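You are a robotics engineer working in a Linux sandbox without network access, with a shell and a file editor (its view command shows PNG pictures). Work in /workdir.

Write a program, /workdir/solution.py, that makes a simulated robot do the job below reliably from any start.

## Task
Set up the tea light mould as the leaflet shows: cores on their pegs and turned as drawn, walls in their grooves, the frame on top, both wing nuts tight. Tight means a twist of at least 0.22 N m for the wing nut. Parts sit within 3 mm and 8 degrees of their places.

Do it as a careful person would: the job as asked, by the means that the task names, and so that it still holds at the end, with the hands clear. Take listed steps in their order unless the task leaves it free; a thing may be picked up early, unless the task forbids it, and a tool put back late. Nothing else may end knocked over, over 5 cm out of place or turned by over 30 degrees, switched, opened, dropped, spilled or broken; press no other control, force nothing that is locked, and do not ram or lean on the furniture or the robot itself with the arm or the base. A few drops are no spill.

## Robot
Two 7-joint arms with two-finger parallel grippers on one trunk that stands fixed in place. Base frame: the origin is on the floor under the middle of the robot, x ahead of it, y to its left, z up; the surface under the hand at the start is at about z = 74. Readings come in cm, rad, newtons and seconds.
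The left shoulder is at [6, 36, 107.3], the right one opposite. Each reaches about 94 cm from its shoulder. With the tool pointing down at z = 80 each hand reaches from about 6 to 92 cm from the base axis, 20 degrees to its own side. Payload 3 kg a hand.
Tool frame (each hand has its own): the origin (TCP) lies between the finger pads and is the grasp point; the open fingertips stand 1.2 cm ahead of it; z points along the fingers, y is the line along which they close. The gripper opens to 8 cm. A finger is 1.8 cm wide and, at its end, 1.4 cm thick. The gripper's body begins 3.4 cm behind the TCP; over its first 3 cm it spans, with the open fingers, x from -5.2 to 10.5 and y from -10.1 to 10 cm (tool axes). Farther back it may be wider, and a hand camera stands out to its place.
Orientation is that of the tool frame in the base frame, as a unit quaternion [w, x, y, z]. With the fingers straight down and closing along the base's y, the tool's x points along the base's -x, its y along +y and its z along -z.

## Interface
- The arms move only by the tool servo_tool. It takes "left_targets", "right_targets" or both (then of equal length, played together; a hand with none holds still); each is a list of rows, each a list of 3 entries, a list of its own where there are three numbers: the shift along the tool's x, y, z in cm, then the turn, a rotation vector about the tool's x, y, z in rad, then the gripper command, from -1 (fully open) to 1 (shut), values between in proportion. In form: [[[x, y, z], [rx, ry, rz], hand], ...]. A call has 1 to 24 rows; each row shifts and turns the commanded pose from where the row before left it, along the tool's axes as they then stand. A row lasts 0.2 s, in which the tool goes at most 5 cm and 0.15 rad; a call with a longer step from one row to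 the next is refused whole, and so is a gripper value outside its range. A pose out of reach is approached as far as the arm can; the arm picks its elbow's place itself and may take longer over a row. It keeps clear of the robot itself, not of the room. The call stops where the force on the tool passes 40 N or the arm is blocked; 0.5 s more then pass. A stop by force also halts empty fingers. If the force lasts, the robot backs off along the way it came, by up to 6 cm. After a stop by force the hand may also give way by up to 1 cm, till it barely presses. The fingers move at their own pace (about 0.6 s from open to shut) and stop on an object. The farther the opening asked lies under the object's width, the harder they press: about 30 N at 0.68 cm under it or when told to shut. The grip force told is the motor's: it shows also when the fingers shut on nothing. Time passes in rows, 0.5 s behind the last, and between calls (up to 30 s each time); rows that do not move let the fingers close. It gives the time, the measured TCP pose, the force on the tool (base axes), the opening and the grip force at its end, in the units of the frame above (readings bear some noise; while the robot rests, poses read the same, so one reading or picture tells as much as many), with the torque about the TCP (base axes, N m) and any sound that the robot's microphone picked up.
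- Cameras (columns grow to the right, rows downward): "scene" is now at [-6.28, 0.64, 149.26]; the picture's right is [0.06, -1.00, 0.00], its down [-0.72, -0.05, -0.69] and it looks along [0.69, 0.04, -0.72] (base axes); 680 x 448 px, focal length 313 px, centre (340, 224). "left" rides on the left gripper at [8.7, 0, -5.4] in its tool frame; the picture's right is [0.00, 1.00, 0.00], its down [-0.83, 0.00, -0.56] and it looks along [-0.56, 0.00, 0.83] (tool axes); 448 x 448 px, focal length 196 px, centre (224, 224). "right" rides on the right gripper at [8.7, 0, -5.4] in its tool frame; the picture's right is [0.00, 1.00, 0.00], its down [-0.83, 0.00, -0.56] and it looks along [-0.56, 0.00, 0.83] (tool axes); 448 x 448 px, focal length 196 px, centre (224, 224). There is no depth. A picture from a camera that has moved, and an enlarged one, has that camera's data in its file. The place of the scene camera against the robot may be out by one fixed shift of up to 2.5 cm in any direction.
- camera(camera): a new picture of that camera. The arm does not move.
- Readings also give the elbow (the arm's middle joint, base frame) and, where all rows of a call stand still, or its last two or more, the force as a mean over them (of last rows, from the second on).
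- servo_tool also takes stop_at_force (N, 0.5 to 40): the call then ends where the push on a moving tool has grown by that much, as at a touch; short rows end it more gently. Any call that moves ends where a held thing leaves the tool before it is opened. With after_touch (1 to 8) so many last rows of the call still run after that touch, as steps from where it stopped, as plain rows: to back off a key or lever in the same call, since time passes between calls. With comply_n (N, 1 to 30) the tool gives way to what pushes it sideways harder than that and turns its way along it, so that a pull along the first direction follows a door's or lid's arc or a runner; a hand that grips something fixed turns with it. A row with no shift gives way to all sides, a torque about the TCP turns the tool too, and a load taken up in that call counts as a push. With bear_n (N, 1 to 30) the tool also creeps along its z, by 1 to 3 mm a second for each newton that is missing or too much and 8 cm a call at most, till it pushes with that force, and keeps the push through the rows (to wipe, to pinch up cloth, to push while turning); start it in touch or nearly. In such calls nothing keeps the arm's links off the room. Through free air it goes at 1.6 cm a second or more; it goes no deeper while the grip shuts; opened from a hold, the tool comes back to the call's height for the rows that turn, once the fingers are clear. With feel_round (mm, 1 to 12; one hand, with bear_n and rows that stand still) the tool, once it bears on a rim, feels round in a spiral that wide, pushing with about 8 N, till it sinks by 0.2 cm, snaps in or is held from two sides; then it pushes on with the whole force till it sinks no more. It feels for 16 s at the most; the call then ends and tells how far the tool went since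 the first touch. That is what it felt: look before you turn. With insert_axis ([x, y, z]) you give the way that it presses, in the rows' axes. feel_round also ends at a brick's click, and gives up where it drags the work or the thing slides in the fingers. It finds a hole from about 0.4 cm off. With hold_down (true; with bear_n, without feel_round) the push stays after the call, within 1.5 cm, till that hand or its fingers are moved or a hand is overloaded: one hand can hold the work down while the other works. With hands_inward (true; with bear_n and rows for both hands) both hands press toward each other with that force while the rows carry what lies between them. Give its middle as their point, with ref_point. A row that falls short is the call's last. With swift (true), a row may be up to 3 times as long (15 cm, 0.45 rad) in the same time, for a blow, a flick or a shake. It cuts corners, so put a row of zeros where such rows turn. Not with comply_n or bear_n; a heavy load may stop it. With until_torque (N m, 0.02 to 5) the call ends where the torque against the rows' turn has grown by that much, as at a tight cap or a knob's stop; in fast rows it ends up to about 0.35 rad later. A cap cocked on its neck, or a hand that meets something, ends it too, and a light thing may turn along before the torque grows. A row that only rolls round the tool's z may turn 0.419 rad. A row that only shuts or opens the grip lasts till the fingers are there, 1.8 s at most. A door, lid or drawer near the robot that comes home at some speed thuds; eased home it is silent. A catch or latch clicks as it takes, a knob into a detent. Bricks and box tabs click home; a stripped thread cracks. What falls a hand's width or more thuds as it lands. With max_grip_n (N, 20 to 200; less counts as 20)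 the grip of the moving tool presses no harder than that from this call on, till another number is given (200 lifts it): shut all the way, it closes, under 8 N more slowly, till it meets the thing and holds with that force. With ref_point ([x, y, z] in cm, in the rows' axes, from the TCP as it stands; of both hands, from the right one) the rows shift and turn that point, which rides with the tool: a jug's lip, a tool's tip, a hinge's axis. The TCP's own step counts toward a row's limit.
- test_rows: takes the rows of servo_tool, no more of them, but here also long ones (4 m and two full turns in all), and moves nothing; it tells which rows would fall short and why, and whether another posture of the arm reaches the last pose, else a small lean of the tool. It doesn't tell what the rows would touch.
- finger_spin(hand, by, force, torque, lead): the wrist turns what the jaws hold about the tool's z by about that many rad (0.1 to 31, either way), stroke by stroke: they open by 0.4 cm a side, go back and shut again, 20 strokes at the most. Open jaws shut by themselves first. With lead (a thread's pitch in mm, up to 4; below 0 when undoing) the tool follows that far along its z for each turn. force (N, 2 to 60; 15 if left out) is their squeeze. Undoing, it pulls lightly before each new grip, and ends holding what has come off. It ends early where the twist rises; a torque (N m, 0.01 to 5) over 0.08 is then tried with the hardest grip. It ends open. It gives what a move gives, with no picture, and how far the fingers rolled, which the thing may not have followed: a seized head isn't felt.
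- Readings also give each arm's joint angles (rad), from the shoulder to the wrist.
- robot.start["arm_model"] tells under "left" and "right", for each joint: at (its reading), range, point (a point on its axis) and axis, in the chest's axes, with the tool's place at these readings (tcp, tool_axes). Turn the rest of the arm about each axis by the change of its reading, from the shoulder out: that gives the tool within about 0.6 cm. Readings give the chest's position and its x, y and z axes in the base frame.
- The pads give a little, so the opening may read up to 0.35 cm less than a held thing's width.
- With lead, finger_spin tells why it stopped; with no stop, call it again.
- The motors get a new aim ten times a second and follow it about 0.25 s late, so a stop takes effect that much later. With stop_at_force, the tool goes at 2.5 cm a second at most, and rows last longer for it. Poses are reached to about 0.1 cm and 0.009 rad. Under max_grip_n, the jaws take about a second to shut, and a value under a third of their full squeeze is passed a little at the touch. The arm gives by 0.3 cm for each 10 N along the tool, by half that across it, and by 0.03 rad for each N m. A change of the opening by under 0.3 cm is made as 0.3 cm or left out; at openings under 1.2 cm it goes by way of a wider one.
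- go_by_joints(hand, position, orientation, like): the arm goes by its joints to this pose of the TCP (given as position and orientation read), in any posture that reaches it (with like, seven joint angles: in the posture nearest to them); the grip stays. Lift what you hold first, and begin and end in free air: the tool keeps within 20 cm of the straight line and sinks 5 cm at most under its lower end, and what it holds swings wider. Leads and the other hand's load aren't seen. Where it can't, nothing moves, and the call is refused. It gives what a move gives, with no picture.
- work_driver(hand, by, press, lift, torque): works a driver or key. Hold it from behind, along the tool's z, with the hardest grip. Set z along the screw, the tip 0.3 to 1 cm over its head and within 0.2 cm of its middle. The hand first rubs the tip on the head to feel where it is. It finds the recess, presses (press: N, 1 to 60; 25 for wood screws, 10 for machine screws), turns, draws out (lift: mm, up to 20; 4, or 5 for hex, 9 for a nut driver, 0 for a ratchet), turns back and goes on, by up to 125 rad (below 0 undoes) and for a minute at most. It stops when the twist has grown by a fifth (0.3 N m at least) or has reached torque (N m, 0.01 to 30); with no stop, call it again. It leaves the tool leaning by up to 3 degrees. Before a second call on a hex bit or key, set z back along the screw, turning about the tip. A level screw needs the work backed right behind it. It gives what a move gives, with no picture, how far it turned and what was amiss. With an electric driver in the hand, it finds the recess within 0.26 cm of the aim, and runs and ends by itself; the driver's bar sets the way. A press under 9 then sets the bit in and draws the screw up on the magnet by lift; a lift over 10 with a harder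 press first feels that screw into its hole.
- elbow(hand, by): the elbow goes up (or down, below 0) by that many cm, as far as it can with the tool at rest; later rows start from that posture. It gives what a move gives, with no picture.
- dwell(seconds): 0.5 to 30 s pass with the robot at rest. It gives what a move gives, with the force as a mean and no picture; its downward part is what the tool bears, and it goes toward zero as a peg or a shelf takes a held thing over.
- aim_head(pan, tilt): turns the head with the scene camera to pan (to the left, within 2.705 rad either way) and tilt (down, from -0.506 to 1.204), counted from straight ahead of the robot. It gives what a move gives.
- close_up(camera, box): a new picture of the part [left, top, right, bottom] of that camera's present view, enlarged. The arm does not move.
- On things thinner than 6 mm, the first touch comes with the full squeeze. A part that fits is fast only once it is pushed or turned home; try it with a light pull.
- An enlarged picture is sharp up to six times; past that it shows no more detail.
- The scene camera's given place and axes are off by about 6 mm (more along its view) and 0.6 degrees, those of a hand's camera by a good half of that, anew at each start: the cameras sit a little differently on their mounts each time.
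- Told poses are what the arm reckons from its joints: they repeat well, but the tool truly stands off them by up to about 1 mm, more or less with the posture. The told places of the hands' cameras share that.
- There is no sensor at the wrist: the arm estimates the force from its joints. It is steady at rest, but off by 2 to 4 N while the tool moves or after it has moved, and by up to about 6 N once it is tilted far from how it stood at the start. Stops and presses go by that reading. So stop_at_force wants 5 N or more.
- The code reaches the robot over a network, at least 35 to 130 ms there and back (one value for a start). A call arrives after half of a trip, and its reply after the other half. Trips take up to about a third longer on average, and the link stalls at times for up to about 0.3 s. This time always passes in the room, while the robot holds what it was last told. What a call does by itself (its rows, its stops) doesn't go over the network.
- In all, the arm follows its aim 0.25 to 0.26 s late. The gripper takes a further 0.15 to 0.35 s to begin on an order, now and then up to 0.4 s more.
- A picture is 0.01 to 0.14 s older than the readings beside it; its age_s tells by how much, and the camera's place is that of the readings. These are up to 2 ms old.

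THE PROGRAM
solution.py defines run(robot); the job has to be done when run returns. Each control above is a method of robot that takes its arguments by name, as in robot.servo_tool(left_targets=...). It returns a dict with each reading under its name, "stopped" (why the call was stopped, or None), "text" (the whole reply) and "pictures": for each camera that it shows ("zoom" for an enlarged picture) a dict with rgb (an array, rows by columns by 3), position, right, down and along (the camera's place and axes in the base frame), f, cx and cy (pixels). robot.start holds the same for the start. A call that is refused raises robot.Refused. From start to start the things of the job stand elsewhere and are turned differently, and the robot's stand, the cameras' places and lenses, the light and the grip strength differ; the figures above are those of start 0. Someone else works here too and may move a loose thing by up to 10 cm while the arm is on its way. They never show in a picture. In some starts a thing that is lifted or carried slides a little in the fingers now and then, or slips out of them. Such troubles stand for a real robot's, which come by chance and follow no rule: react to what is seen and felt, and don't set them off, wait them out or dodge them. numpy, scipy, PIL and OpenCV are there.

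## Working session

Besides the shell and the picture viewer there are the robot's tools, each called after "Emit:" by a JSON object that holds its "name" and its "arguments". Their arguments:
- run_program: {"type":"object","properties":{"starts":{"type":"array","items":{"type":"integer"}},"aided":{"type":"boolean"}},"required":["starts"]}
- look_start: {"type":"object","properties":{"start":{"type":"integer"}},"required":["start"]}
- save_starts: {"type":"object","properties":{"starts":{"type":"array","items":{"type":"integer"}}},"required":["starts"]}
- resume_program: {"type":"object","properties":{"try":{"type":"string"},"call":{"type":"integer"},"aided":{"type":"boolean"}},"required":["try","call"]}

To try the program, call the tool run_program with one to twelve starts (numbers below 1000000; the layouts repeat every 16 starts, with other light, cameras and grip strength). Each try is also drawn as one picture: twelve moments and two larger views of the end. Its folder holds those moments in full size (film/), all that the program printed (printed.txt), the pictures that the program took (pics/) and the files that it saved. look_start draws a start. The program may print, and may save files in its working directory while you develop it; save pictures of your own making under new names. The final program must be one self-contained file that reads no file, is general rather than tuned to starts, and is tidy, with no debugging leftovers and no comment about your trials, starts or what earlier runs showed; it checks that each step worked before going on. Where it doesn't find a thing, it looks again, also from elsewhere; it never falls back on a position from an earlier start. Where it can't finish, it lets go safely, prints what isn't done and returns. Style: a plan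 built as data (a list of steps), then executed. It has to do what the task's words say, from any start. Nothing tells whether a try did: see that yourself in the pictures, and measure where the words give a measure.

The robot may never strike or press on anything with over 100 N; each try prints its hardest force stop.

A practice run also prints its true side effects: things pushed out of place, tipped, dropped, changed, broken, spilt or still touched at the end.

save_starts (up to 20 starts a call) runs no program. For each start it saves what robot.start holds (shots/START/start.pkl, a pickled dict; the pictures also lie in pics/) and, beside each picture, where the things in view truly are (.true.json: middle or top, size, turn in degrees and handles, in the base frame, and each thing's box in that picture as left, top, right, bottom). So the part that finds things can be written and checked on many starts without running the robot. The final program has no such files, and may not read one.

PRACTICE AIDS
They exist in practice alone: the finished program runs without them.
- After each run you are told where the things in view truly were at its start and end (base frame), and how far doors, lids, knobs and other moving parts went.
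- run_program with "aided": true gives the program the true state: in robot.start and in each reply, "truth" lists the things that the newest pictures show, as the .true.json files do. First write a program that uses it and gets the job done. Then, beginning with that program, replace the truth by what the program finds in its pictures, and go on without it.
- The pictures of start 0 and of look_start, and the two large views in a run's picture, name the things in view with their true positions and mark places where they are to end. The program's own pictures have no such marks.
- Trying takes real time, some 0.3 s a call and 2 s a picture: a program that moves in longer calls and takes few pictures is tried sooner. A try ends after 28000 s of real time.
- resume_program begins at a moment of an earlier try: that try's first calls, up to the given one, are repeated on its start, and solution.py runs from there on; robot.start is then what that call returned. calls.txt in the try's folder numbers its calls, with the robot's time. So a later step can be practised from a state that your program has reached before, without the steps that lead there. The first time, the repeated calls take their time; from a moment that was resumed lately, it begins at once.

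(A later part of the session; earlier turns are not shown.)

```bash
cd /workdir && sed -n 1,300p src/g_job.py
```

```text
# ---------------------------------------------------------------- the work

STOCK = [(STAR, 1), (HEART, 1), (HEXAGON, 1), (CROSS, 4), (FRAME, 1), (WALL, 2), (NUT, 2)]
SEEN = 0.45
WING_GAP = 5.2


class Job:
    """The robot's skills for this job, and what it knows of the room."""

    def __init__(self, robot):
        readings = dict(robot.start)
        self.robot, self.world = robot, World()
        self.arms = [Arm(robot, side, readings) for side in ("left", "right")]
        self.planner = Planner(self.world, self.arms)
        self.fitted, self.scene, self.surveys, self.doubt = {}, None, 0, 0.0
        self.stock_taken = self.tight = self.base_lost = self.stale = self.unchecked = False

    # ------------------------------------------------------------ going about

    def park(self, arm):
        rest = self.planner.parking(arm)
        if apart(arm.aim, rest)[0] > 2:
            self.cross(arm, rest)

    def cross(self, arm, goal):
        """Goes to the goal, or above it; where no way leads straight there, by way of an easy pose."""
        planner = self.planner
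        self.lift(arm)
        for easy in (shifted(arm.aim, 8 * Z), planner.parking(arm), None):
            arm.straighten()
            way = planner.route(arm, goal)
            if way is not None:
                arm.go(*way)
                return arm.straighten()
            if easy is not None:
                arm.go(*planner.route(arm, easy) or [])
        raise Trouble(f"no clear way for the {arm.side} arm")

    def lift(self, arm):
        above = self.planner.raised(arm, arm.aim)
        if apart(above, arm.aim)[0] > 0.1:
            arm.go(above, step=2.0 if arm.load else 4.5)

    def travel(self, arm, goal):
        self.park(self.planner.other(arm))
        self.cross(arm, goal)

    def let_go(self, arm):
        """Opens the fingers a little and draws them up and away."""
        width, arm.load = max(arm.gap, arm.load.width if arm.load else 0), None
        arm.set_gap(width + RELEASE_SLACK)
        arm.go(shifted(arm.aim, 2.5 * way_out(arm.aim)), step=1.0)
        self.lift(arm)

    # ------------------------------------------------------------ finding things

    def find_board(self):
        for arm in self.arms:
            arm.go(pose((44, 36 * arm.sign, 110), DOWN))
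        pan, down = self.robot.start["head pan, tilt"]
        for more_pan, more_down in ((0, 0), (0.4, 0), (-0.4, 0), (0, 0.3), (0, -0.3)):
            if more_pan or more_down:
                self.robot.aim_head(pan=pan + more_pan, tilt=down + more_down)
            picture = self.robot.camera(camera="scene")["pictures"]["scene"]
            scene = View(picture, colour_cast(picture))
            if self.world.find_board([scene]):
                return scene
        raise Trouble("the work board is not in sight")

    def overview(self):
        """Wide views of the whole board by each arm, from other places each time."""
        ahead, aside, heading = [(-2, 0, 0), (5, 5, 0.5), (-9, -5, -0.5)][self.surveys % 3]
        self.surveys += 1
        views = {}
        for arm in self.arms:
            R, views[arm] = headed(heading * arm.sign, 0.35), []
            arm.opening = FULL_GAP
            for y in (10 + aside, 32 + aside):
                eye = self.world.board.middle * (1, 1, 0) + (ahead, arm.sign * y, 112)
                eye[1] = max(eye[1], self.world.wall_y + 22)
                tools = pose(eye - R @ CAMERA[:3, 3] - np.outer(np.arange(0, 21, 2), X), R)
                q, reached = arm.solve(tools)
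                self.travel(arm, tools[np.argmax(reached & (q[:, 3] > 1.1))])
                views[arm].append(arm.view())
        return views

    def find_base(self, views):
        world = self.world
        known = world.base, world.placed, world.loose
        world.base, world.placed, world.loose = None, [], []
        found = world.scan(BASE, 1, views, margin=0)
        world.base, world.placed, world.loose = known
        if not found:
            raise Trouble("the mould's base is not in sight")
        world.base = world.base or found[0]
        world.move_base(best_variant(BASE, found[0].pose, views, (), world.base.pose).pose)
        self.base_lost = False

    def find_parts(self, views):
        """Lists the loose parts anew; one that is missing stays on the list till a closer look."""
        world = self.world
        before, world.loose = world.loose, []
        for kind, count in STOCK:
            count -= sum(t.kind is kind for t in world.placed)
            old = [t for t in before if t.kind is kind]
            found = world.scan(kind, count, views, 12 if self.surveys < 4 else 25, old) if count else []
            world.loose += (found + [t for t in old if t not in found and world.vacant(kind, t.pose, found)])[:count]

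    def calibrate(self, arm, sure):
        """Finds how the hand's camera sits on its mount, from the base seen from all sides."""
        base, views = self.world.base, []
        for tool in self.planner.viewpoints(arm, base, 5)[1]:
            self.travel(arm, tool)
            views += [arm.view(apply(base.pose, x * X), 10) for x in (-6.5, 6.5)]
        others, mount, at = self.world.bodies([base]), arm.mount, base.pose
        _calviews(arm, views)
        if not sure:
            at = fit(BASE.plain, at, views, ON_BOARD, (1.2, 0.8, 0.5), others)
            at = best_variant(BASE, at, views, others, base.pose).pose
        prior = self.world.laid(BASE, at)
        for _ in range(3):
            at, mount = fit(BASE.solid, at, views, ON_BOARD, (0.6, 0.4, 0.25, 0.17, 0.12, 0.08), others, prior, mount)
        if Match(BASE, at, views, others).edges < 0.65:
            raise Lost(base)
        base.pose, arm.mount = at, mount

    def take_stock(self):
        """Finds the room's things, and again once the cameras are known better."""
        world = self.world
        self.scene = self.scene or self.find_board()
        views = self.overview()
        wide = sum(views.values(), [])
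        world.find_board(wide)
        world.find_side_wall(views[self.arms[1]])
        self.find_base(wide)
        world.find_leaflet(wide + [self.scene])
        self.find_parts(wide)
        for sure, arm in enumerate(sorted(self.arms, key=lambda a: self.planner.viewpoints(a, world.base, 5)[0])):
            self.calibrate(arm, sure)
            for view in views[arm]:
                view.pose = view.told @ arm.mount
        world.find_board(wide)
        world.find_leaflet(wide + [self.scene])
        world.loose = []
        self.find_parts(wide)
        self.stock_taken, self.stale = True, False

    def survey(self):
        views = sum(self.overview().values(), [])
        if self.base_lost:
            self.find_base(views)
            self.unchecked = True
        self.find_parts(views)
        self.stale = False

    def views_of(self, thing, count, radius, arms=None):
        choices = [(arm, *self.planner.viewpoints(arm, thing, count)) for arm in arms or self.arms]
        arm, _, tools = min(choices, key=lambda c: c[1] + 1.5 * (c[0].aim[2, 3] > 105))
        if not tools:
            raise Trouble(f"no camera gets near the {thing.kind.name}")
        arm.opening, views = FULL_GAP, []
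        for tool in tools:
            self.travel(arm, tool)
            views.append(arm.view(thing.middle, radius))
        return views

    def close_views(self, thing):
        return self.views_of(thing, 2, thing.kind.solid.radius + 2.5)

    def examine(self, thing):
        """Finds a loose thing's exact pose from two sides."""
        world, kind = self.world, thing.kind
        for _ in range(2):
            match = world.locate(thing, self.close_views(thing))
            if match.score < 0.7 * SEEN:
                break
            moved = np.linalg.norm(apply(match.pose, kind.pivot) - thing.middle)
            if mismatch(kind, match.pose, thing.pose, kind.fits) > 0.8:
                thing.forget_socket()
            thing.pose = match.pose
            if match.score > SEEN and moved < 2:
                return
        world.loose.remove(thing)
        world.not_found.append(thing)
        raise Lost(thing)

    def track_base(self, views):
        world, base = self.world, self.world.base
        steps = itertools.product((0, 0.5, -0.5, 1, -1, 1.5, -1.5), (0, 0.6, -0.6), [0], [0], [0], [0])
        match = tracked(BASE, base.pose, views, world.bodies([base]), ON_BOARD, strayed(base.pose, base.pose, steps))
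        if match.score < SEEN:
            raise Lost(base)
        world.move_base(match.pose)

    def inspect(self):
        """Looks over the parts that were fitted last; one that is out of place counts as loose again."""
        world = self.world
        views = self.views_of(world.base, 2, 15)
        self.track_base(views)
        kinds = max(self.fitted, key=PLAN.index).touches if self.fitted else ()
        for step, thing in list(self.fitted.items()):
            if step.kind in kinds and not (self.confirm(step, views) or self.confirm(step, self.close_views(thing))):
                self.unfit(step)
                raise Lost(thing, "is not in its place")
        self.unchecked = False
        if self.tight and max(self.fitted[step].pose[2, 3] for step in NUTS) > BOARD_TOP + FRAME_TOP + 0.25:
            self.tight = False
            raise Trouble("a wing nut is not down on the frame")

    def confirm(self, step, views):
        """Whether the views show a fitted part in its place."""
        thing = self.fitted[step]
        match = self.world.locate_fitted(step, thing, views)
        if match.edges > SEEN:
            thing.pose = match.pose
        return match.edges > SEEN and step.accepts(self.world, match.pose)

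    def fit(self, step, thing):
        self.world.loose.remove(thing)
        self.world.placed.append(thing)
        self.fitted[step], self.unchecked = thing, True

    def unfit(self, step):
        thing = self.fitted.pop(step)
        self.world.placed.remove(thing)
        self.world.loose.append(thing)
        self.tight = False
        return thing

    # ------------------------------------------------------------ handling

    def pick(self, thing, move):
        arm, kind = move.arm, thing.kind
        arm.opening = min(move.width + PICK_SLACK, FULL_GAP)
        tool = thing.pose @ move.grasp
        self.travel(arm, shifted(tool, 4 * way_out(tool)))
        views, others = [arm.view(thing.middle, kind.solid.radius + 1.5)], self.world.bodies([thing])
        match = tracked(kind, thing.pose, views, others, spread(0.1, 0.01, 0.003, 0.03))
        if match.score > 0.7 * SEEN and mismatch(kind, match.pose, thing.pose) < 0.5:
            thing.pose = match.pose
        elif self.doubt < 4:
            raise Lost(thing)
        tool = thing.pose @ move.grasp
        low = min(self.world.headroom(apply(T, FINGER.corners)).min() for T in finger_poses(tool, arm.opening))
        tool = shifted(tool, -low * Z * (low < 0.15))
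        arm.go(shifted(tool, 3.5 * way_out(tool)), stop_at_force=12)
        if arm.follow([tool], step=0.5, stop_at_force=7) and apart(arm.tool, tool)[0] > 0.3:
            raise Trouble(f"the fingers met something above the {kind.name}")
        arm.shut()
        if not -0.45 < arm.gap - move.width < 0.3:
            self.let_go(arm)
            raise Lost(thing, "was not between the fingers as meant")
        arm.load = Load(thing, move.grasp, arm.gap)
        arm.go(shifted(arm.aim, 1.5 * way_out(arm.aim)), step=0.75)
        self.lift(arm)

    def gauge(self, arm, views):
        """Measures how the held thing sits in the fingers, between which it may slide and swing."""
        thing, R = arm.load.thing, np.kron(np.eye(2), arm.tool[:3, :3])
        weights = R @ np.diag(1 / np.array([0.2, 0.04, 0.2, 0.01, 0.08, 0.015]) ** 2) @ R.T
        tip = 0.6 / thing.kind.solid.radius
        steps = itertools.product((0, 0.35, -0.35), [0], (0, 0.35, 0.7), [0], (0, tip, -tip), [0])
        match = tracked(thing.kind, thing.pose, views, (), weights, strayed(thing.pose, arm.tool, steps))
        if match.edges < SEEN:
            raise Trouble(f"the {thing.kind.name} sits askew in the fingers")
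        thing.pose, arm.load.grasp = match.pose, inverse(match.pose) @ arm.tool

    def load_view(self, arm):
        thing = arm.load.thing
        return arm.view(thing.middle, min(thing.kind.solid.radius + 1, 11))

    def read_socket(self, arm):
        """Shows a core's underside to the other hand's camera, to see how its square socket is turned."""
        planner, viewer, load = self.planner, self.planner.other(arm), arm.load
        for show, look in planner.showings(arm):
            self.travel(arm, show)
            viewer.opening = FULL_GAP
            self.cross(viewer, look)
            views, core = [viewer.view(load.thing.middle, 3.2)], load.thing
            starts = shifted(core.pose, CHANCE.normal(size=(16, 3)) * 0.3)
            at = tracked(core.kind, core.pose, views, arm.bodies, spread(0.3, 0.3, 0.05, 0.05), starts).pose
            match = best_variant(core.kind, at, views, arm.bodies, at)
            self.park(viewer)
            if match.marks > 0.5:
                load.grasp, core.socket_seen = inverse(match.pose) @ at @ load.grasp, True
                core.pose = arm.tool @ inverse(load.grasp)
                return
        raise Trouble(f"the socket of the {load.thing.kind.name} cannot be made out")

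    def hand_over(self, arm):
        """Passes a wall that was lying flat to the other hand, which takes it by its faces."""
        thing = arm.load.thing
        move = self.planner.takeover(arm, thing, arm.load.grasp, arm.load.width)
        if not move:
            raise Trouble("the hands find no place to meet")
        self.travel(arm, move.to @ arm.load.grasp)
        self.gauge(arm, [self.load_view(arm)])
        taker, gap = move.arm, move.width + 2 * PICK_SLACK
        taker.opening = gap
```

```bash
cd /workdir && sed -n 301,600p src/g_job.py; cat src/y_plan.py
```

```text
        self.cross(taker, backed(thing.pose @ move.grasp, 5))
        views = [taker.view(thing.middle, 11)]
        match = tracked(thing.kind, thing.pose, views, arm.bodies, spread(0.2, 0.2, 0.02, 0.02))
        if match.edges < SEEN:
            raise Lost(thing)
        tool = match.pose @ move.grasp
        if not taker.follow([backed(tool, 4), tool], step=0.5, stop_at_force=8):
            taker.shut()
        if abs(taker.gap - move.width) > 0.45:
            taker.set_gap(gap)
            taker.go(backed(tool, 5))
            raise Trouble(f"the {taker.side} hand did not get hold of the {thing.kind.name}")
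        arm.load, taker.load = None, Load(thing, move.grasp, taker.gap)
        arm.set_gap(arm.gap + 2 * PICK_SLACK)
        arm.go(backed(arm.aim, 5), step=1.0)
        self.gauge(taker, [self.load_view(taker)])
        return taker

    def set_down(self, arm, move):
        """Lowers the held thing till it stands as the move wants, or touches before."""
        thing = arm.load.thing
        move = move or self.planner.put_away(thing, arm.holding())
        if not move:
            raise Trouble(f"there is no place for the {thing.kind.name}")
        self.travel(arm, shifted(move.to @ arm.load.grasp, 1.5 * Z))
        with contextlib.suppress(Trouble):
            self.gauge(arm, [self.load_view(arm)])
        tool = move.to @ arm.load.grasp
        if not arm.follow([shifted(tool, 1.2 * Z)], step=1.5, stop_at_force=10):
            arm.follow([shifted(tool, -0.2 * Z)], step=0.15, stop_at_force=5)
        self.let_go(arm)
        thing.pose = self.world.laid(thing.kind, move.to)

    def nudge(self, thing):
        """Pushes a thing that cannot be taken as it lies a little way, with shut fingers."""
        move = self.planner.push(thing, self.doubt)
        if not move:
            raise Trouble(f"the {thing.kind.name} cannot be taken as it lies")
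        arm, way = move.arm, unit((move.to - thing.pose)[:3, 3])
        start = shifted(thing.pose @ move.grasp, -PUSH_LEAD * way)
        arm.opening = 0.0
        self.travel(arm, shifted(start, 3 * Z))
        arm.go(shifted(start, 3 * Z), start, step=0.5, stop_at_force=7)
        arm.follow([shifted(start, (PUSH_LEAD + PUSH) * way)], step=0.5, stop_at_force=10)
        arm.go(shifted(arm.aim, 2 * Z - 0.5 * way), step=1.0)
        thing.pose, self.doubt = move.to, self.doubt + 1

    def sight(self, arm, step):
        """Measures the held part and its seat in the same pictures."""
        world, base, thing = self.world, self.world.base, arm.load.thing
        views = [self.load_view(arm), arm.view(world.seat(step)[:3, 3], 13)]
        self.gauge(arm, views[:1])
        self.track_base(views)
        for wall in [t for t in world.placed if t.kind is WALL and thing.kind is CROSS]:
            wall.pose = refined(WALL, wall.pose, views, world.bodies([wall]), spread(0.05, 0.01, 0.01, 0.005), 0.17).pose

    def insert(self, arm, step, at):
        """Lowers the held part into its seat; where it catches, it feels or tries for the way in."""
        world, kind, mouth = self.world, step.kind, step.entry
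        short = (at - world.seat(step))[2] @ np.r_[kind.pivot, 1]
        turned = inverse(world.seat(step)) @ shifted(at, -short * Z)
        bottom = short if short > 0.1 else -0.3

        def tool(x, y, height, lean=0.0, pitch=0.0):
            return world.seat(step) @ pose((x, y, height), turn((lean, pitch, 0))) @ turned @ arm.load.grasp

        def left():
            return (arm.tool - tool(0, 0, 0))[2, 3]

        self.travel(arm, tool(0, 0, mouth + 1.6))
        self.sight(arm, step)
        arm.go(tool(0, 0, mouth + 1.6), step=1.5, stop_at_force=12)
        for x, y in step.trials:
            arm.go(tool(0, 0, mouth + 0.8), step=0.5, stop_at_force=8)
            self.sight(arm, step)
            way = [tool(*row) for row in np.add(step.way_in, (x, y, mouth, 0, 0))]
            arm.go(way[0], step=0.5)
            if not arm.follow(way[1:], step=0.1, stop_at_force=step.touch):
                arm.follow([tool(x, y, bottom)], step=0.25, stop_at_force=8)
            note("insert", x, y, "left %.2f" % left(), arm.readings[arm.side + "_force"])
            for options in step.presses:
                if left() > max(step.slides, short + 0.22):
                    arm.press(10, **options)
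                    note("feel", options, (arm.tool - tool(0, 0, 0))[:3, 3], arm.readings[arm.side + "_force"], arm.readings["time"])
            if left() < max(step.slides, short + 0.22):
                return
            arm.go(shifted(arm.aim, max(0.2, mouth + 0.8 - left()) * Z), step=0.5)
        raise Trouble(f"the {kind.name} does not go into its place")

    def shift(self, thing, step, aside=False):
        """Takes a loose part and puts it into its seat or, failing that, down at a better place."""
        planner = self.planner
        offers = planner.offers(thing, self.doubt)
        move = (planner.next_move(thing, step, offers, aside) or planner.for_takeover(thing, offers)
                or planner.put_away(thing, offers))
        if not move:
            return self.nudge(thing)
        arm = move.arm
        self.pick(thing, move)
        self.gauge(arm, [self.load_view(arm)])
        if not thing.socket_seen and not aside:
            self.read_socket(arm)
        move = planner.next_move(thing, step, arm.holding(), aside)
        if not move and planner.for_takeover(thing, arm.holding()):
            arm = self.hand_over(arm)
            move = planner.next_move(thing, step, arm.holding(), aside)
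        if move.home:
            self.insert(arm, step, move.to)
            self.fit(step, thing)
            self.let_go(arm)
            thing.pose = shifted(move.to, (self.world.seat(step) - move.to)[:3] @ np.r_[thing.kind.pivot, 1])
        else:
            self.set_down(arm, move)

    # ------------------------------------------------------------ the nuts

    def straddle(self, arm, step):
        """Lowers open jaws round a nut on its stud, so that its wings point out between them."""
        world, nut = self.world, self.fitted[step]

        def tools(headings):
            return pose(apply(world.base.pose, np.r_[step.place[:2, 3], FRAME_TOP + 1.5]), headed(headings))

        headings = np.arange(24) * np.pi / 12
        q, reached = arm.solve(tools(headings))
        heading = headings[np.argmax(arm.slack(q)[:, 6] * reached)]
        arm.opening = WING_GAP
        self.cross(arm, shifted(tools(heading), 3.5 * Z))
        views = [arm.view(nut.middle, radius) for radius in (4, 13)]
        self.track_base(views)
        match = world.locate_fitted(step, nut, views[:1])
        if match.edges < SEEN:
            raise Lost(nut)
        nut.pose = match.pose
        arm.go(shifted(tools(heading), 3 * Z), tools(heading), step=0.5, stop_at_force=8)
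        wings = (inverse(arm.aim) @ nut.pose)[:3, 0]
        arm.roll((np.arctan2(wings[1], wings[0]) + np.pi / 2) % np.pi - np.pi / 2)

    def regrip(self, arm, nut):
        """Takes a nut by its hub, half a turn farther back if the wrist allows."""
        if arm.opening < WING_GAP:
            arm.set_gap(WING_GAP)
        if arm.roll_room()[0] > np.pi and arm.roll(-np.pi)[0] > 0.3 - np.pi:
            raise Trouble(f"the {arm.side} hand cannot turn back")
        arm.shut()
        if not 1.15 < arm.gap < 1.75:
            raise Lost(nut, "is not between the fingers by its hub")

    def tighten(self, step):
        """With a hand on each nut, one turns while the other keeps the mould from turning along.

        The higher nut is turned first, so that the frame comes down level.
        """
        seats = sorted(step.seats, key=lambda s: -self.world.seat(s)[1, 3])
        nuts = {arm: self.fitted[seat] for arm, seat in zip(self.arms, seats)}
        self.park(self.arms[1])
        for arm, seat in zip(self.arms, seats):
            self.straddle(arm, seat)
            self.regrip(arm, nuts[arm])
        heights = np.array([nut.pose[2, 3] - BOARD_TOP - FRAME_TOP for nut in nuts.values()])
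        heights = dict(zip(nuts, heights if np.ptp(heights) > 0.2 else [heights.mean()] * 2))
        firm = set()
        for _ in range(80):
            arm = max((a for a in self.arms if a not in firm), key=heights.get)
            came, stopped = arm.roll(min(np.pi, arm.roll_room()[1]), 0.4 if heights[arm] > 0.2 else 0.14,
                                     until_torque=step.torque)
            note("stroke", arm.side, "h%.2f came %.2f" % (heights[arm], came), stopped, arm.readings[arm.side + "_ft_torque"], [a.readings[a.side + "_force"] for a in self.arms])
            heights[arm] -= PITCH * came / (2 * np.pi)
            nuts[arm].pose = pose(nuts[arm].pose[:3, 3], arm.tool[:3, :3] @ DOWN)
            if came > 0.9:
                firm.clear()
            if stopped and "torque" not in stopped:
                raise Trouble(f"the {arm.side} hand was stopped at its nut: {stopped}")
            if stopped:
                firm.add(arm)
                heights[arm] = -1.0
            if len(firm) == 2:
                self.tight = self.unchecked = True
                return
            self.regrip(arm, nuts[arm])
        raise Trouble("the wing nuts do not get tight")

    # ------------------------------------------------------------ keeping order

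    def step_for(self, thing):
        return next(s for s in PLAN if s.kind is thing.kind and s not in self.fitted)

    def hemmed_in(self, thing):
        """Whether the parts that go in before it would leave the hand no room at a loose part."""
        world, planner = self.world, self.planner
        earlier = PLAN[:PLAN.index(self.step_for(thing))]
        come = [Thing(s.kind, world.seat(s)) for s in earlier if s not in self.fitted]
        if not come or world.on_mould(thing) > 9:
            return False
        later = least_cost(planner.offers(thing, gone=world.loose, come=come))
        return world.on_mould(thing) < 0.2 or later > max(10, least_cost(planner.offers(thing)) + 5)

    def in_the_way(self, thing):
        """The loose neighbour that keeps the hand from a part, if there is one."""
        planner = self.planner
        near = sorted(self.world.loose, key=lambda t: np.linalg.norm(t.skin - thing.middle, axis=1).min())
        near = [t for t in near if t is not thing]
        if least_cost(planner.offers(thing)) == np.inf:
            for count in range(1, min(4, len(near) + 1)):
                if least_cost(planner.offers(thing, gone=near[:count])) < np.inf:
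                    return near[count - 1]
        return None

    def effort(self, thing):
        """A cost for choosing this one among like parts; one that lies on the mould comes first."""
        cost = min(least_cost(self.planner.offers(thing)), 30) + 8 * thing.kind.upset(thing.pose[:3, :3])
        off = self.world.on_mould(thing)
        return cost + 0.05 * off - 50 * (off < 0.2) + self.doubt * CHANCE.random()

    def clear_away(self, thing):
        self.examine(thing)
        thing = self.in_the_way(thing) or thing
        self.shift(thing, self.step_for(thing), aside=True)

    def bring(self, step):
        """Makes the next move towards having a step's part in its place."""
        world = self.world
        things = [t for t in world.loose if t.kind is step.kind]
        if not things:
            raise Trouble(f"no {step.kind.name} is in sight")
        thing = min(things, key=self.effort)
        if world.on_mould(thing) < 0:
            self.examine(thing)
            if step.accepts(world, thing.pose):
                return self.fit(step, thing)
        later = [s for s in PLAN[PLAN.index(step):] if s in self.fitted and s.kind is not step.kind]
        if later:
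            return self.clear_away(self.unfit(later[-1]))
        blocker = next((t for t in world.loose if t is not thing and self.hemmed_in(t)), None)
        if blocker is None:
            self.examine(thing)
            blocker = self.in_the_way(thing)
        return self.shift(thing, step) if blocker is None else self.clear_away(blocker)

    def free_hands(self):
        """Puts down what a hand holds, and lifts both hands clear."""
        for arm in self.arms:
            if arm.load:
                thing = arm.load.thing
                self.set_down(arm, self.planner.next_move(thing, self.step_for(thing), arm.holding(), aside=True))
            elif arm.opening < arm.gap - 0.3:
                self.let_go(arm)
            elif self.scene:
                self.lift(arm)

    def catch_up(self):
        """Brings the hands and the knowledge of the room into order before the next move."""
        self.free_hands()
        if not self.stock_taken:
            self.take_stock()
        if self.stale:
            self.survey()
        if self.unchecked:
            self.inspect()

    def suspect(self, trouble):
        """After a trouble everything is looked at anew, and later choices vary more."""
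        self.doubt += 2
        self.stale, self.unchecked = True, bool(self.fitted)
        thing = getattr(trouble, "thing", None)
        if thing in self.world.loose:
            thing.forget_socket()
            if thing.middle[2] > BOARD_TOP + 3 and self.world.on_mould(thing) > 0:
                thing.pose = self.world.laid(thing.kind, thing.pose)
        self.base_lost |= thing is not None and thing is self.world.base

    def withdraw(self):
        """Ends with empty hands clear of the work; what has no place is lowered where it is."""
        for arm in self.arms:
            with contextlib.suppress(Trouble, self.robot.Refused):
                self.free_hands()
            with contextlib.suppress(Trouble, self.robot.Refused):
                if arm.load:
                    arm.follow([shifted(arm.aim, -40 * Z)], step=1.0, stop_at_force=6)
                    self.let_go(arm)
                if self.scene:
                    self.park(arm)
# ---------------------------------------------------------------- the plan


class Fit:
    """A part goes down into its place on the base; entry is how deep it is guided on that way.

    way_in holds (x, y, height over the entry, turn about x, turn about y), and trials the offsets at
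    which that way is tried; touch is the force that ends it, and presses are tried after that.
    From the height slides the part finds home alone; shortfalls are the heights to let it go at.
    """

    most_tilt, most_offset, best_width = 0.85, np.inf, FULL_GAP
    way_in = [(0, 0, 0.4, 0, 0), (0, 0, -0.4, 0, 0)]
    trials = [(0, 0), *circle(0.15, 5)]
    touch, presses = 6, [{}, {"feel_round": 3}]
    slides, shortfalls = 0.4, (0, 0.15, 0.3)

    def __init__(self, words, kind, place, entry, heading=0.0):
        self.words, self.kind, self.entry = words, kind, entry
        self.place = pose(place, turn(heading * Z))
        self.turns, self.touches = kind.fits, [kind]

    def accepts(self, world, at):
        """Whether a part at the pose sits in this place, turned as drawn."""
        turns = self.kind.fits if len(self.kind.variants) <= 2 else self.kind.alike
        return mismatch(self.kind, at, world.base.pose @ self.place, turns) < 0.35

    def done(self, job):
        return self in job.fitted

    def advance(self, job):
        job.bring(self)


class Stand(Fit):
    """A long wall dips one end into its groove, draws it to the groove's end and lowers the other."""

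    way_in = [(0.4, 0, 0.8, 0, -0.04), (0.4, 0, 0.15, 0, -0.04), (-0.22, 0, 0.15, 0, -0.04), (-0.22, 0, -0.3, 0, 0)]
    trials = [(0, 0), (0, 0.1), (0, -0.1), (-0.2, 0), (0, 0.2), (0, -0.2)]
    touch, presses = 10, []
    slides, shortfalls = 0.22, (0,)

    def __init__(self, words, y):
        super().__init__(words, WALL, (0, y, 1.1), entry=0.5, heading=np.pi * (y > 0))


class Slide(Fit):
    """A cross wall enters its grooves one corner after the other, since the long walls tip easily."""

    best_width = 2.0
    way_in = [(0, 0.16, 0.8, 0.13, 0), (0, 0.16, 0, 0.13, 0), (0, -0.16, 0, 0.13, 0), (0, -0.16, -0.45, 0, 0),
              (0, 0, -0.5, 0, 0)]
    trials = [(0, 0), (0.1, 0), (-0.1, 0), (0, 0.2), (0, -0.2), (0.2, 0), (-0.2, 0)]
    presses = []
    slides, shortfalls = 2.6, (1.2, 1.6, 2.0)

    def __init__(self, words, x):
        super().__init__(words, CROSS, (x, 0, BASE_TOP), entry=4.0)
        self.touches = [CROSS, WALL]


class Cover(Fit):
    """The frame goes over both studs."""

    presses = [{"feel_round": 4}]
    slides, shortfalls = 1.3, (0, 0.5, 1.0)

    def __init__(self, words):
        super().__init__(words, FRAME, (0, 0, 5.6), entry=2.4)


class Screw(Fit):
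    """A nut goes onto its stud, held on its axis at any heading."""

    most_tilt, most_offset = 0.12, 0.25
    presses = [{"feel_round": 3}]
    slides, shortfalls = 0.22, (0,)

    def __init__(self, words, x):
        super().__init__(words, NUT, (x, 0, 7.3), entry=0.7)
        self.turns = pose(R=turn(np.outer(np.arange(12) * np.pi / 6, Z)))

    def accepts(self, world, at):
        off = at[:3, 3] - world.seat(self)[:3, 3]
        return np.linalg.norm(off[:2]) < 0.25 and off[2] < 0.35 and at[2, 2] > 0.98


class Tighten:
    """The nuts of the given steps are screwed down; the torque leaves a margin for its rough reading."""

    kind = None

    def __init__(self, words, seats, torque):
        self.words, self.seats, self.torque = words, seats, torque

    def done(self, job):
        return job.tight

    def advance(self, job):
        job.tighten(self)


NUTS = [Screw("first wing nut on its stud", -STUD_X), Screw("second wing nut on its stud", STUD_X)]
PLAN = [
    Fit("star core on its peg", STAR, (-6, 0, BASE_TOP), entry=1.0),
    Fit("heart core on its peg", HEART, (0, 0, BASE_TOP), entry=1.0),
    Fit("hexagon core on its peg", HEXAGON, (6, 0, BASE_TOP), entry=1.0),
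    Stand("back wall in its groove", 3.1),
    Stand("front wall in its groove", -3.1),
    Slide("second cross wall in its grooves", -3),
    Slide("third cross wall in its grooves", 3),
    Slide("first cross wall in its grooves", -9),
    Slide("fourth cross wall in its grooves", 9),
    Cover("frame on top"),
    *NUTS,
    Tighten("both wing nuts tight", NUTS, torque=0.7),
]
MOST_MOVES, MOST_DOUBT = 110, 24


def run(robot):
    job, most_fitted = Job(robot), 0
    for _ in range(MOST_MOVES):
        try:
            job.catch_up()
            step = next((s for s in PLAN if not s.done(job)), None)
            if step is None:
                break
            if len(job.fitted) > most_fitted:
                most_fitted, job.doubt = len(job.fitted), 0.0
            step.advance(job)
        except (Trouble, robot.Refused) as trouble:
            print(f"Trouble: {trouble}.")
            job.suspect(trouble)
            if job.doubt > MOST_DOUBT:
                break
    job.withdraw()
    undone = [step.words for step in PLAN if not step.done(job)]
    print("Not done: " + "; ".join(undone) + "." if undone else "The mould is set up.")
```

```bash
cd /workdir && cat dev.py dev_run.py mkcp.py off.py build.py sub.py summ.sh cat_im.py; ls runs | tail -30; df -h /workdir | tail -1
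```

```text
import time as _time, pickle as _pickle, traceback as _tb
from PIL import Image as _Image
np.set_printoptions(precision=2, suppress=True, linewidth=200)
_T0 = _time.time(); _N = [0]; _JOB = []
_LOG = open('log.txt', 'w')
def note(*a): print('%4.0f' % (_time.time() - _T0), *a, flush=True, file=_LOG)
def _overlay(name, kind, at, views, others):
    ims = []
    for v in views[:4]:
        im = v.rgb.astype(np.uint8).copy()
        e = Edges(v, kind.solid, at, 0.1, others); uv = v.project(e.p)[0]
        for (a, b), s in zip(uv, e.support): cv2.circle(im, (int(a * 16), int(b * 16)), 14, (0, 255, 0) if s > .5 else (255, 0, 0), -1, cv2.LINE_AA, 4)
        ims.append(cv2.resize(im, (448, 448)))
    _N[0] += 1; f = 'o%03d_%s_%s.jpg' % (_N[0], name, kind.name.split()[0]); _Image.fromarray(np.hstack(ims)).save(f, quality=88); return f
def _slim(views):
    import copy
    out = []
    for v in views:
        v = copy.copy(v); v.blurs = {}; v.rgb = v.rgb.astype(np.uint8); v.shade = v.shade.astype(np.uint8); v.bodies = [('FINGER' if s is FINGER else 'PALM_FRONT', T) for s, T in v.bodies]; out.append(v.__dict__)
    return out
def _wstate(W):
    d = lambda t: t and (t.kind.name, t.pose, t.socket_seen)
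    return dict(board=d(W.board), leaflet=d(W.leaflet), base=d(W.base), wall_y=W.wall_y, loose=[d(t) for t in W.loose], placed=[d(t) for t in W.placed])
def _keep(f, **k):
    _pickle.dump(dict(k, world=_wstate(_JOB[-1].world)), open(f[:-4] + '.pkl', 'wb'))
_tracked = tracked
def tracked(kind, at, views, others, weights, *k):
    m = _tracked(kind, at, views, others, weights, *k)
    f = _overlay('tr', kind, m.pose, views, others); d = difference(m.pose @ pose(kind.pivot), at @ pose(kind.pivot))
    _keep(f, kind=kind.name, at=at, views=_slim(views), weights=weights)
    note('   ', f[:-4], 'e%.2f c%.2f' % (m.edges, m.colour), d[:3], np.degrees(d[3:]).round(1)); return m
_locate = World.locate
def _loc(self, thing, views, **k):
    m = _locate(self, thing, views, **k); kind = thing.kind
    f = _overlay('loc', kind, m.pose, views, self.bodies([thing])); p = apply(m.pose, kind.pivot)
    _keep(f, kind=kind.name, at=thing.pose, views=_slim(views))
    note('   ', f[:-4], 'e%.2f c%.2f' % (m.edges, m.colour), p, 'moved', p - thing.middle, 'up', m.pose[2, :3], 'off level %.2f' % mismatch(kind, m.pose, self.laid(kind, m.pose))); return m
World.locate = _loc
_nm = Planner.next_move
def _next(self, thing, step, offers, *a, **k):
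    m = _nm(self, thing, step, offers, *a, **k)
    if m.arm: note('  move', thing.kind.name, m.arm.side, 'cost %.1f w%.2f tilt %.0f>%.0f' % (m.cost, m.width, np.degrees(tilt(thing.pose @ m.grasp)), np.degrees(tilt(m.to @ m.grasp))), 'home' if m.home else m.to[:3, 3], 'grasp', m.grasp[:3, 3])
    return m
Planner.next_move = _next
def _wrap(cls, name, after):
    f = getattr(cls, name)
    def g(self, *a, **k):
        r = f(self, *a, **k); after(self, r, *a); return r
    setattr(cls, name, g)
_wrap(Job, '__init__', lambda j, r, *a: _JOB.append(j))
_wrap(Job, 'calibrate', lambda j, r, arm, *a: note('mount', arm.side, difference(arm.mount, np.eye(4)) * [1, 1, 1, 57, 57, 57], 'base', j.world.base.pose[:3, 3], 'yaw %.2f' % np.degrees(np.arctan2(*j.world.base.pose[1::-1, 0]))))
_TRUTH = {}
def _fp(j, r, views):
    _N[0] += 1; _keep('o%03d_survey.jpg' % _N[0], kind='wing nut', at=None, views=_slim(views), truth=_TRUTH.get('all'))
_wrap(Job, 'find_parts', _fp)
_wrap(Job, 'find_parts', lambda j, r, *a: note('parts', ' '.join('%s(%.1f,%.1f)' % (t.kind.name[:4], *t.middle[:2]) for t in j.world.loose)))
_wrap(Arm, 'shut', lambda a, r: note('  gap %.2f' % a.gap, a.readings[a.side + '_grasp_force'], a.readings[a.side + '_force']))
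_call = Arm.call
def _c(self, name, **k):
    q0 = self.joints; r = _call(self, name, **k)
    if name == 'go_by_joints' and (np.abs(q0 - self.joints).max() > 0.6 or np.abs(self.joints - k['like']).max() > 0.1): note('  gbj', self.side, q0, self.joints, np.array(k['like']))
    if r.get('truth'):
        _TRUTH['last'] = r['truth']
        if name == 'camera': _TRUTH['all'] = (_TRUTH.get('all', []) + [r['truth']])[-4:]
    if r.get('stopped') and 'as much as was asked' not in r['stopped']: note('  STOP', name, r['stopped'][:90], *([self.tool[:3, 3], self.joints, r[self.side + '_elbow'], r[self.side + '_force']] if 'sank' not in r['stopped'] else []))
    for line in r.get('text', '').splitlines():
        if any(w in line.lower() for w in ('sound', 'heard', 'thud', 'click', 'crack')): note('  SOUND', line[:120])
    return r
Arm.call = _c
_KINDS = {k.name: k for k in (BASE, WALL, CROSS, FRAME, NUT, STAR, HEART, HEXAGON, BOARD, LEAFLET)}
_CALLS = [0]
class _Counting:
    def __init__(s, r): s.__dict__['r'] = r; s.__dict__['start'] = r.start
    def __getattr__(s, n):
        f = getattr(s.r, n)
        if not callable(f) or isinstance(f, type): return f
        def g(**k):
            _CALLS[0] += 1; return f(**k)
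        return g
def _load_world(W, d):
    def t(x):
        th = Thing(_KINDS[x[0]], pose(x[1][:3, 3], Rotation.from_matrix(x[1][:3, :3]).as_matrix())); th.socket_seen = x[2]; return th
    W.board, W.leaflet, W.base, W.wall_y = t(d['board']), t(d['leaflet']), t(d['base']), d['wall_y']
    W.loose, W.placed = [t(x) for x in d['loose']], [t(x) for x in d['placed']]
def _checkpoint(job):
    W = job.world
    d = dict(world=_wstate(W), start={k: v for k, v in job.robot.start.items() if k != 'truth'}, readings={k: v for k, v in job.arms[0].readings.items() if k not in ('pictures', 'truth')}, calls=_CALLS[0], surveys=job.surveys,
             fitted={PLAN.index(s): W.placed.index(t) for s, t in job.fitted.items()},
             arms=[(a.mount, a.aim, a.opening, a.load and (W.loose.index(a.load.thing) if a.load.thing in W.loose else -1, a.load.grasp, a.load.width)) for a in job.arms])
    _pickle.dump(d, open('cp%d.pkl' % _CALLS[0], 'wb')); return _CALLS[0]
def _restore(robot, d):
    robot.__dict__['start'] = d['start']; job = globals().get('_Job', Job)(robot); job.stock_taken = job.scene = True; job.arms[0].readings.update(d['readings']); _load_world(job.world, d['world']); _CALLS[0] = d['calls']; job.surveys = d['surveys']
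    job.fitted = {PLAN[i]: job.world.placed[j] for i, j in d['fitted'].items()}
    for a, (m, aim, o, l) in zip(job.arms, d['arms']):
        a.mount, a.aim, a.opening = m, aim, o; a.load = l and Load(job.world.loose[l[0]], l[1], l[2])
    return job

def truth(*names): return [(t['name'][:5], t['centre'], t['yaw'], t['tilt'], t['foot_top_z'][0]) for t in _TRUTH.get('last', []) if any(n in t['name'] for n in names)]
def _calviews(arm, views): _keep('cal_%s_%d.jpg' % (arm.side, _CALLS[0]), kind='mould base', at=None, views=_slim(views), truth=_TRUTH.get('last'))
_run, _Job = run, Job
def _adv(cls):
    f = cls.advance
    def g(self, job):
        note('STEP', self.words, 'cp', _checkpoint(job)); return f(self, job)
    cls.advance = g
_adv(Fit); _adv(Tighten)
_wrap(Job, 'suspect', lambda j, r, t: note('TROUBLE', t, '@', ' '.join(f.name for f in _tb.extract_tb(t.__traceback__)[1:] if f.name not in 'g advance'), 'call', _CALLS[0]))
_lf = World.locate_fitted
def _lfit(self, step, thing, views):
    m = _lf(self, step, thing, views); ok = m.edges > SEEN and step.accepts(self, m.pose)
    d = difference(m.pose @ pose(step.kind.pivot), self.base.pose @ step.place @ pose(step.kind.pivot))
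    f = _overlay('fit', step.kind, m.pose, views, self.bodies([thing])) if not ok or m.edges < 0.55 else ''
    if f: _keep(f, kind=step.kind.name, at=thing.pose, views=_slim(views))
    note('  check', step.words[:14], 'e%.2f' % m.edges, d[:3], '%.2f' % mismatch(step.kind, m.pose, self.base.pose @ step.place), '' if ok else 'BAD', f); return m
World.locate_fitted = _lfit
def run(robot):
    global Job
    r = _Counting(robot)
    if 'CPS' in globals():
        CP = min(CPS.items(), key=lambda kv: np.abs(np.array(kv[0][:6]) - np.r_[robot.start['left_position'], robot.start['right_position']]).sum() + 0.01 * abs(kv[0][6] - robot.start['time']))[1]
        Job = lambda robot: _restore(r, _pickle.loads(CP))
    try:
        if 'HOOK' in globals(): HOOK(r)
        _run(r)
        j = _JOB[-1]; note('END', len(j.fitted), j.tight, 'calls', _CALLS[0], 'sim', j.arms[0].readings['time'])
    except Exception:
        note('CRASH', _tb.format_exc()[-900:])
import sys, pickle
out = {}
for spec in sys.argv[1:]:
    run, n = spec.split(':')
    d = pickle.load(open(f'runs/{run}/cp{n}.pkl', 'rb'))
    for p in d['start']['pictures'].values():
        p['rgb'] = p['rgb'][::4, ::4].copy()
    out[tuple(round(v) for v in d['readings']['left_position'] + d['readings']['right_position']) + (d['readings']['time'],)] = pickle.dumps(d)
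    print(run, n, d['readings']['time'])
open('dev_cp.py', 'w').write('CPS = %r\n' % out)
import build, pickle, numpy as np, glob, json, sys, time, os
src=open('/workdir/_sol.py').read()
exec(src)
_d=open('/workdir/dev.py').read()
exec(_d[_d.index('_KINDS = '):])
from PIL import Image
np.set_printoptions(precision=2,suppress=True,linewidth=200)
def note(*a): print(*a)
class _R: pass
def job_at(f):
    d=pickle.load(open(f,'rb')); return _restore(_R(),d)
def unslim(vs):
    out=[]
    for d in vs:
        v=View.__new__(View); v.__dict__.update(d); v.rgb=v.rgb.astype(np.float32); v.bodies=[(globals()[s],T) for s,T in v.bodies]; v.drawn={}; out.append(v)
    return out
def shot(f):
    d=pickle.load(open(f,'rb')); W=World(); _load_world(W,d['world']); return _KINDS[d['kind']],d['at'],unslim(d['views']),W
def overlay(kind,at,views,others=()):
    ims=[]
    for v in views:
        im=v.rgb.astype(np.uint8).copy(); e=Edges(v,kind.solid,at,0.1,others); uv=v.project(e.p)[0]
        for (a,b),s in zip(uv,e.support): cv2.circle(im,(int(a*16),int(b*16)),14,(0,255,0) if s>.5 else (255,0,0),-1,cv2.LINE_AA,4)
        ims.append(cv2.resize(im,(448,448)))
    return np.hstack(ims)
import glob,sys
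parts=[open(f).read().strip('\n') for f in sorted(glob.glob('/workdir/src/[a-y]_*.py'))]
src='\n\n\n'.join(parts)+'\n'
if __name__=='__main__':
    extra=''.join('\n\n'+open(a).read() for a in sys.argv[1:])
    open('/workdir/solution.py','w').write(src+extra)
    compile(src+extra,'solution.py','exec'); print(len(src.splitlines()),'lines')
else:
    open('/workdir/_sol.py','w').write(src)
def sub(f,a,b,n=1):
    f='/workdir/src/'+f if '/' not in f else f
    s=open(f).read(); assert s.count(a)>=1,(f,a); assert n==0 or s.count(a)==1,('many',f,a); open(f,'w').write(s.replace(a,b))
def swap(f, a, b, new):
    f = '/workdir/src/' + f; s = open(f).read(); i = s.index(a); j = s.index(b, i) if b else len(s)
    open(f, 'w').write(s[:i] + new + s[j:])
#!/bin/bash
for d in "$@"; do echo "== $d"; grep -E "TROUBLE|END|CRASH|Error|BAD|SOUND" $d/log.txt | cut -c1-190; done
import sys,glob
from PIL import Image
d=sys.argv[1]; sc=float(sys.argv[2])
ims=[Image.open(glob.glob('/workdir/runs/%s/%s*.jpg'%(d,f))[0]) for f in sys.argv[3:]]
tiles=[i.crop((x,0,x+448,448)) for i in ims for x in range(0,i.width,448)]
n=min(len(tiles),4); rows=(len(tiles)+n-1)//n; s=int(448*sc)
o=Image.new('RGB',(n*s,rows*s))
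for k,t in enumerate(tiles): o.paste(t.resize((s,s),Image.LANCZOS),((k%n)*s,(k//n)*s))
o.save('/tmp/a.png')
026_start4
027_start4
028_start4
029_start4
030_start0
030_start1
030_start11
030_start14
030_start2
030_start5
030_start6
030_start9
031_start0
031_start1
031_start14
031_start5
032_start11
033_start14
034_start16
034_start18
034_start19
034_start20
034_start21
034_start22
034_start23
034_start24
034_start25
034_start26
034_start28
034_start29
/dev/vda        252G  7.8G   74G  10% /
```

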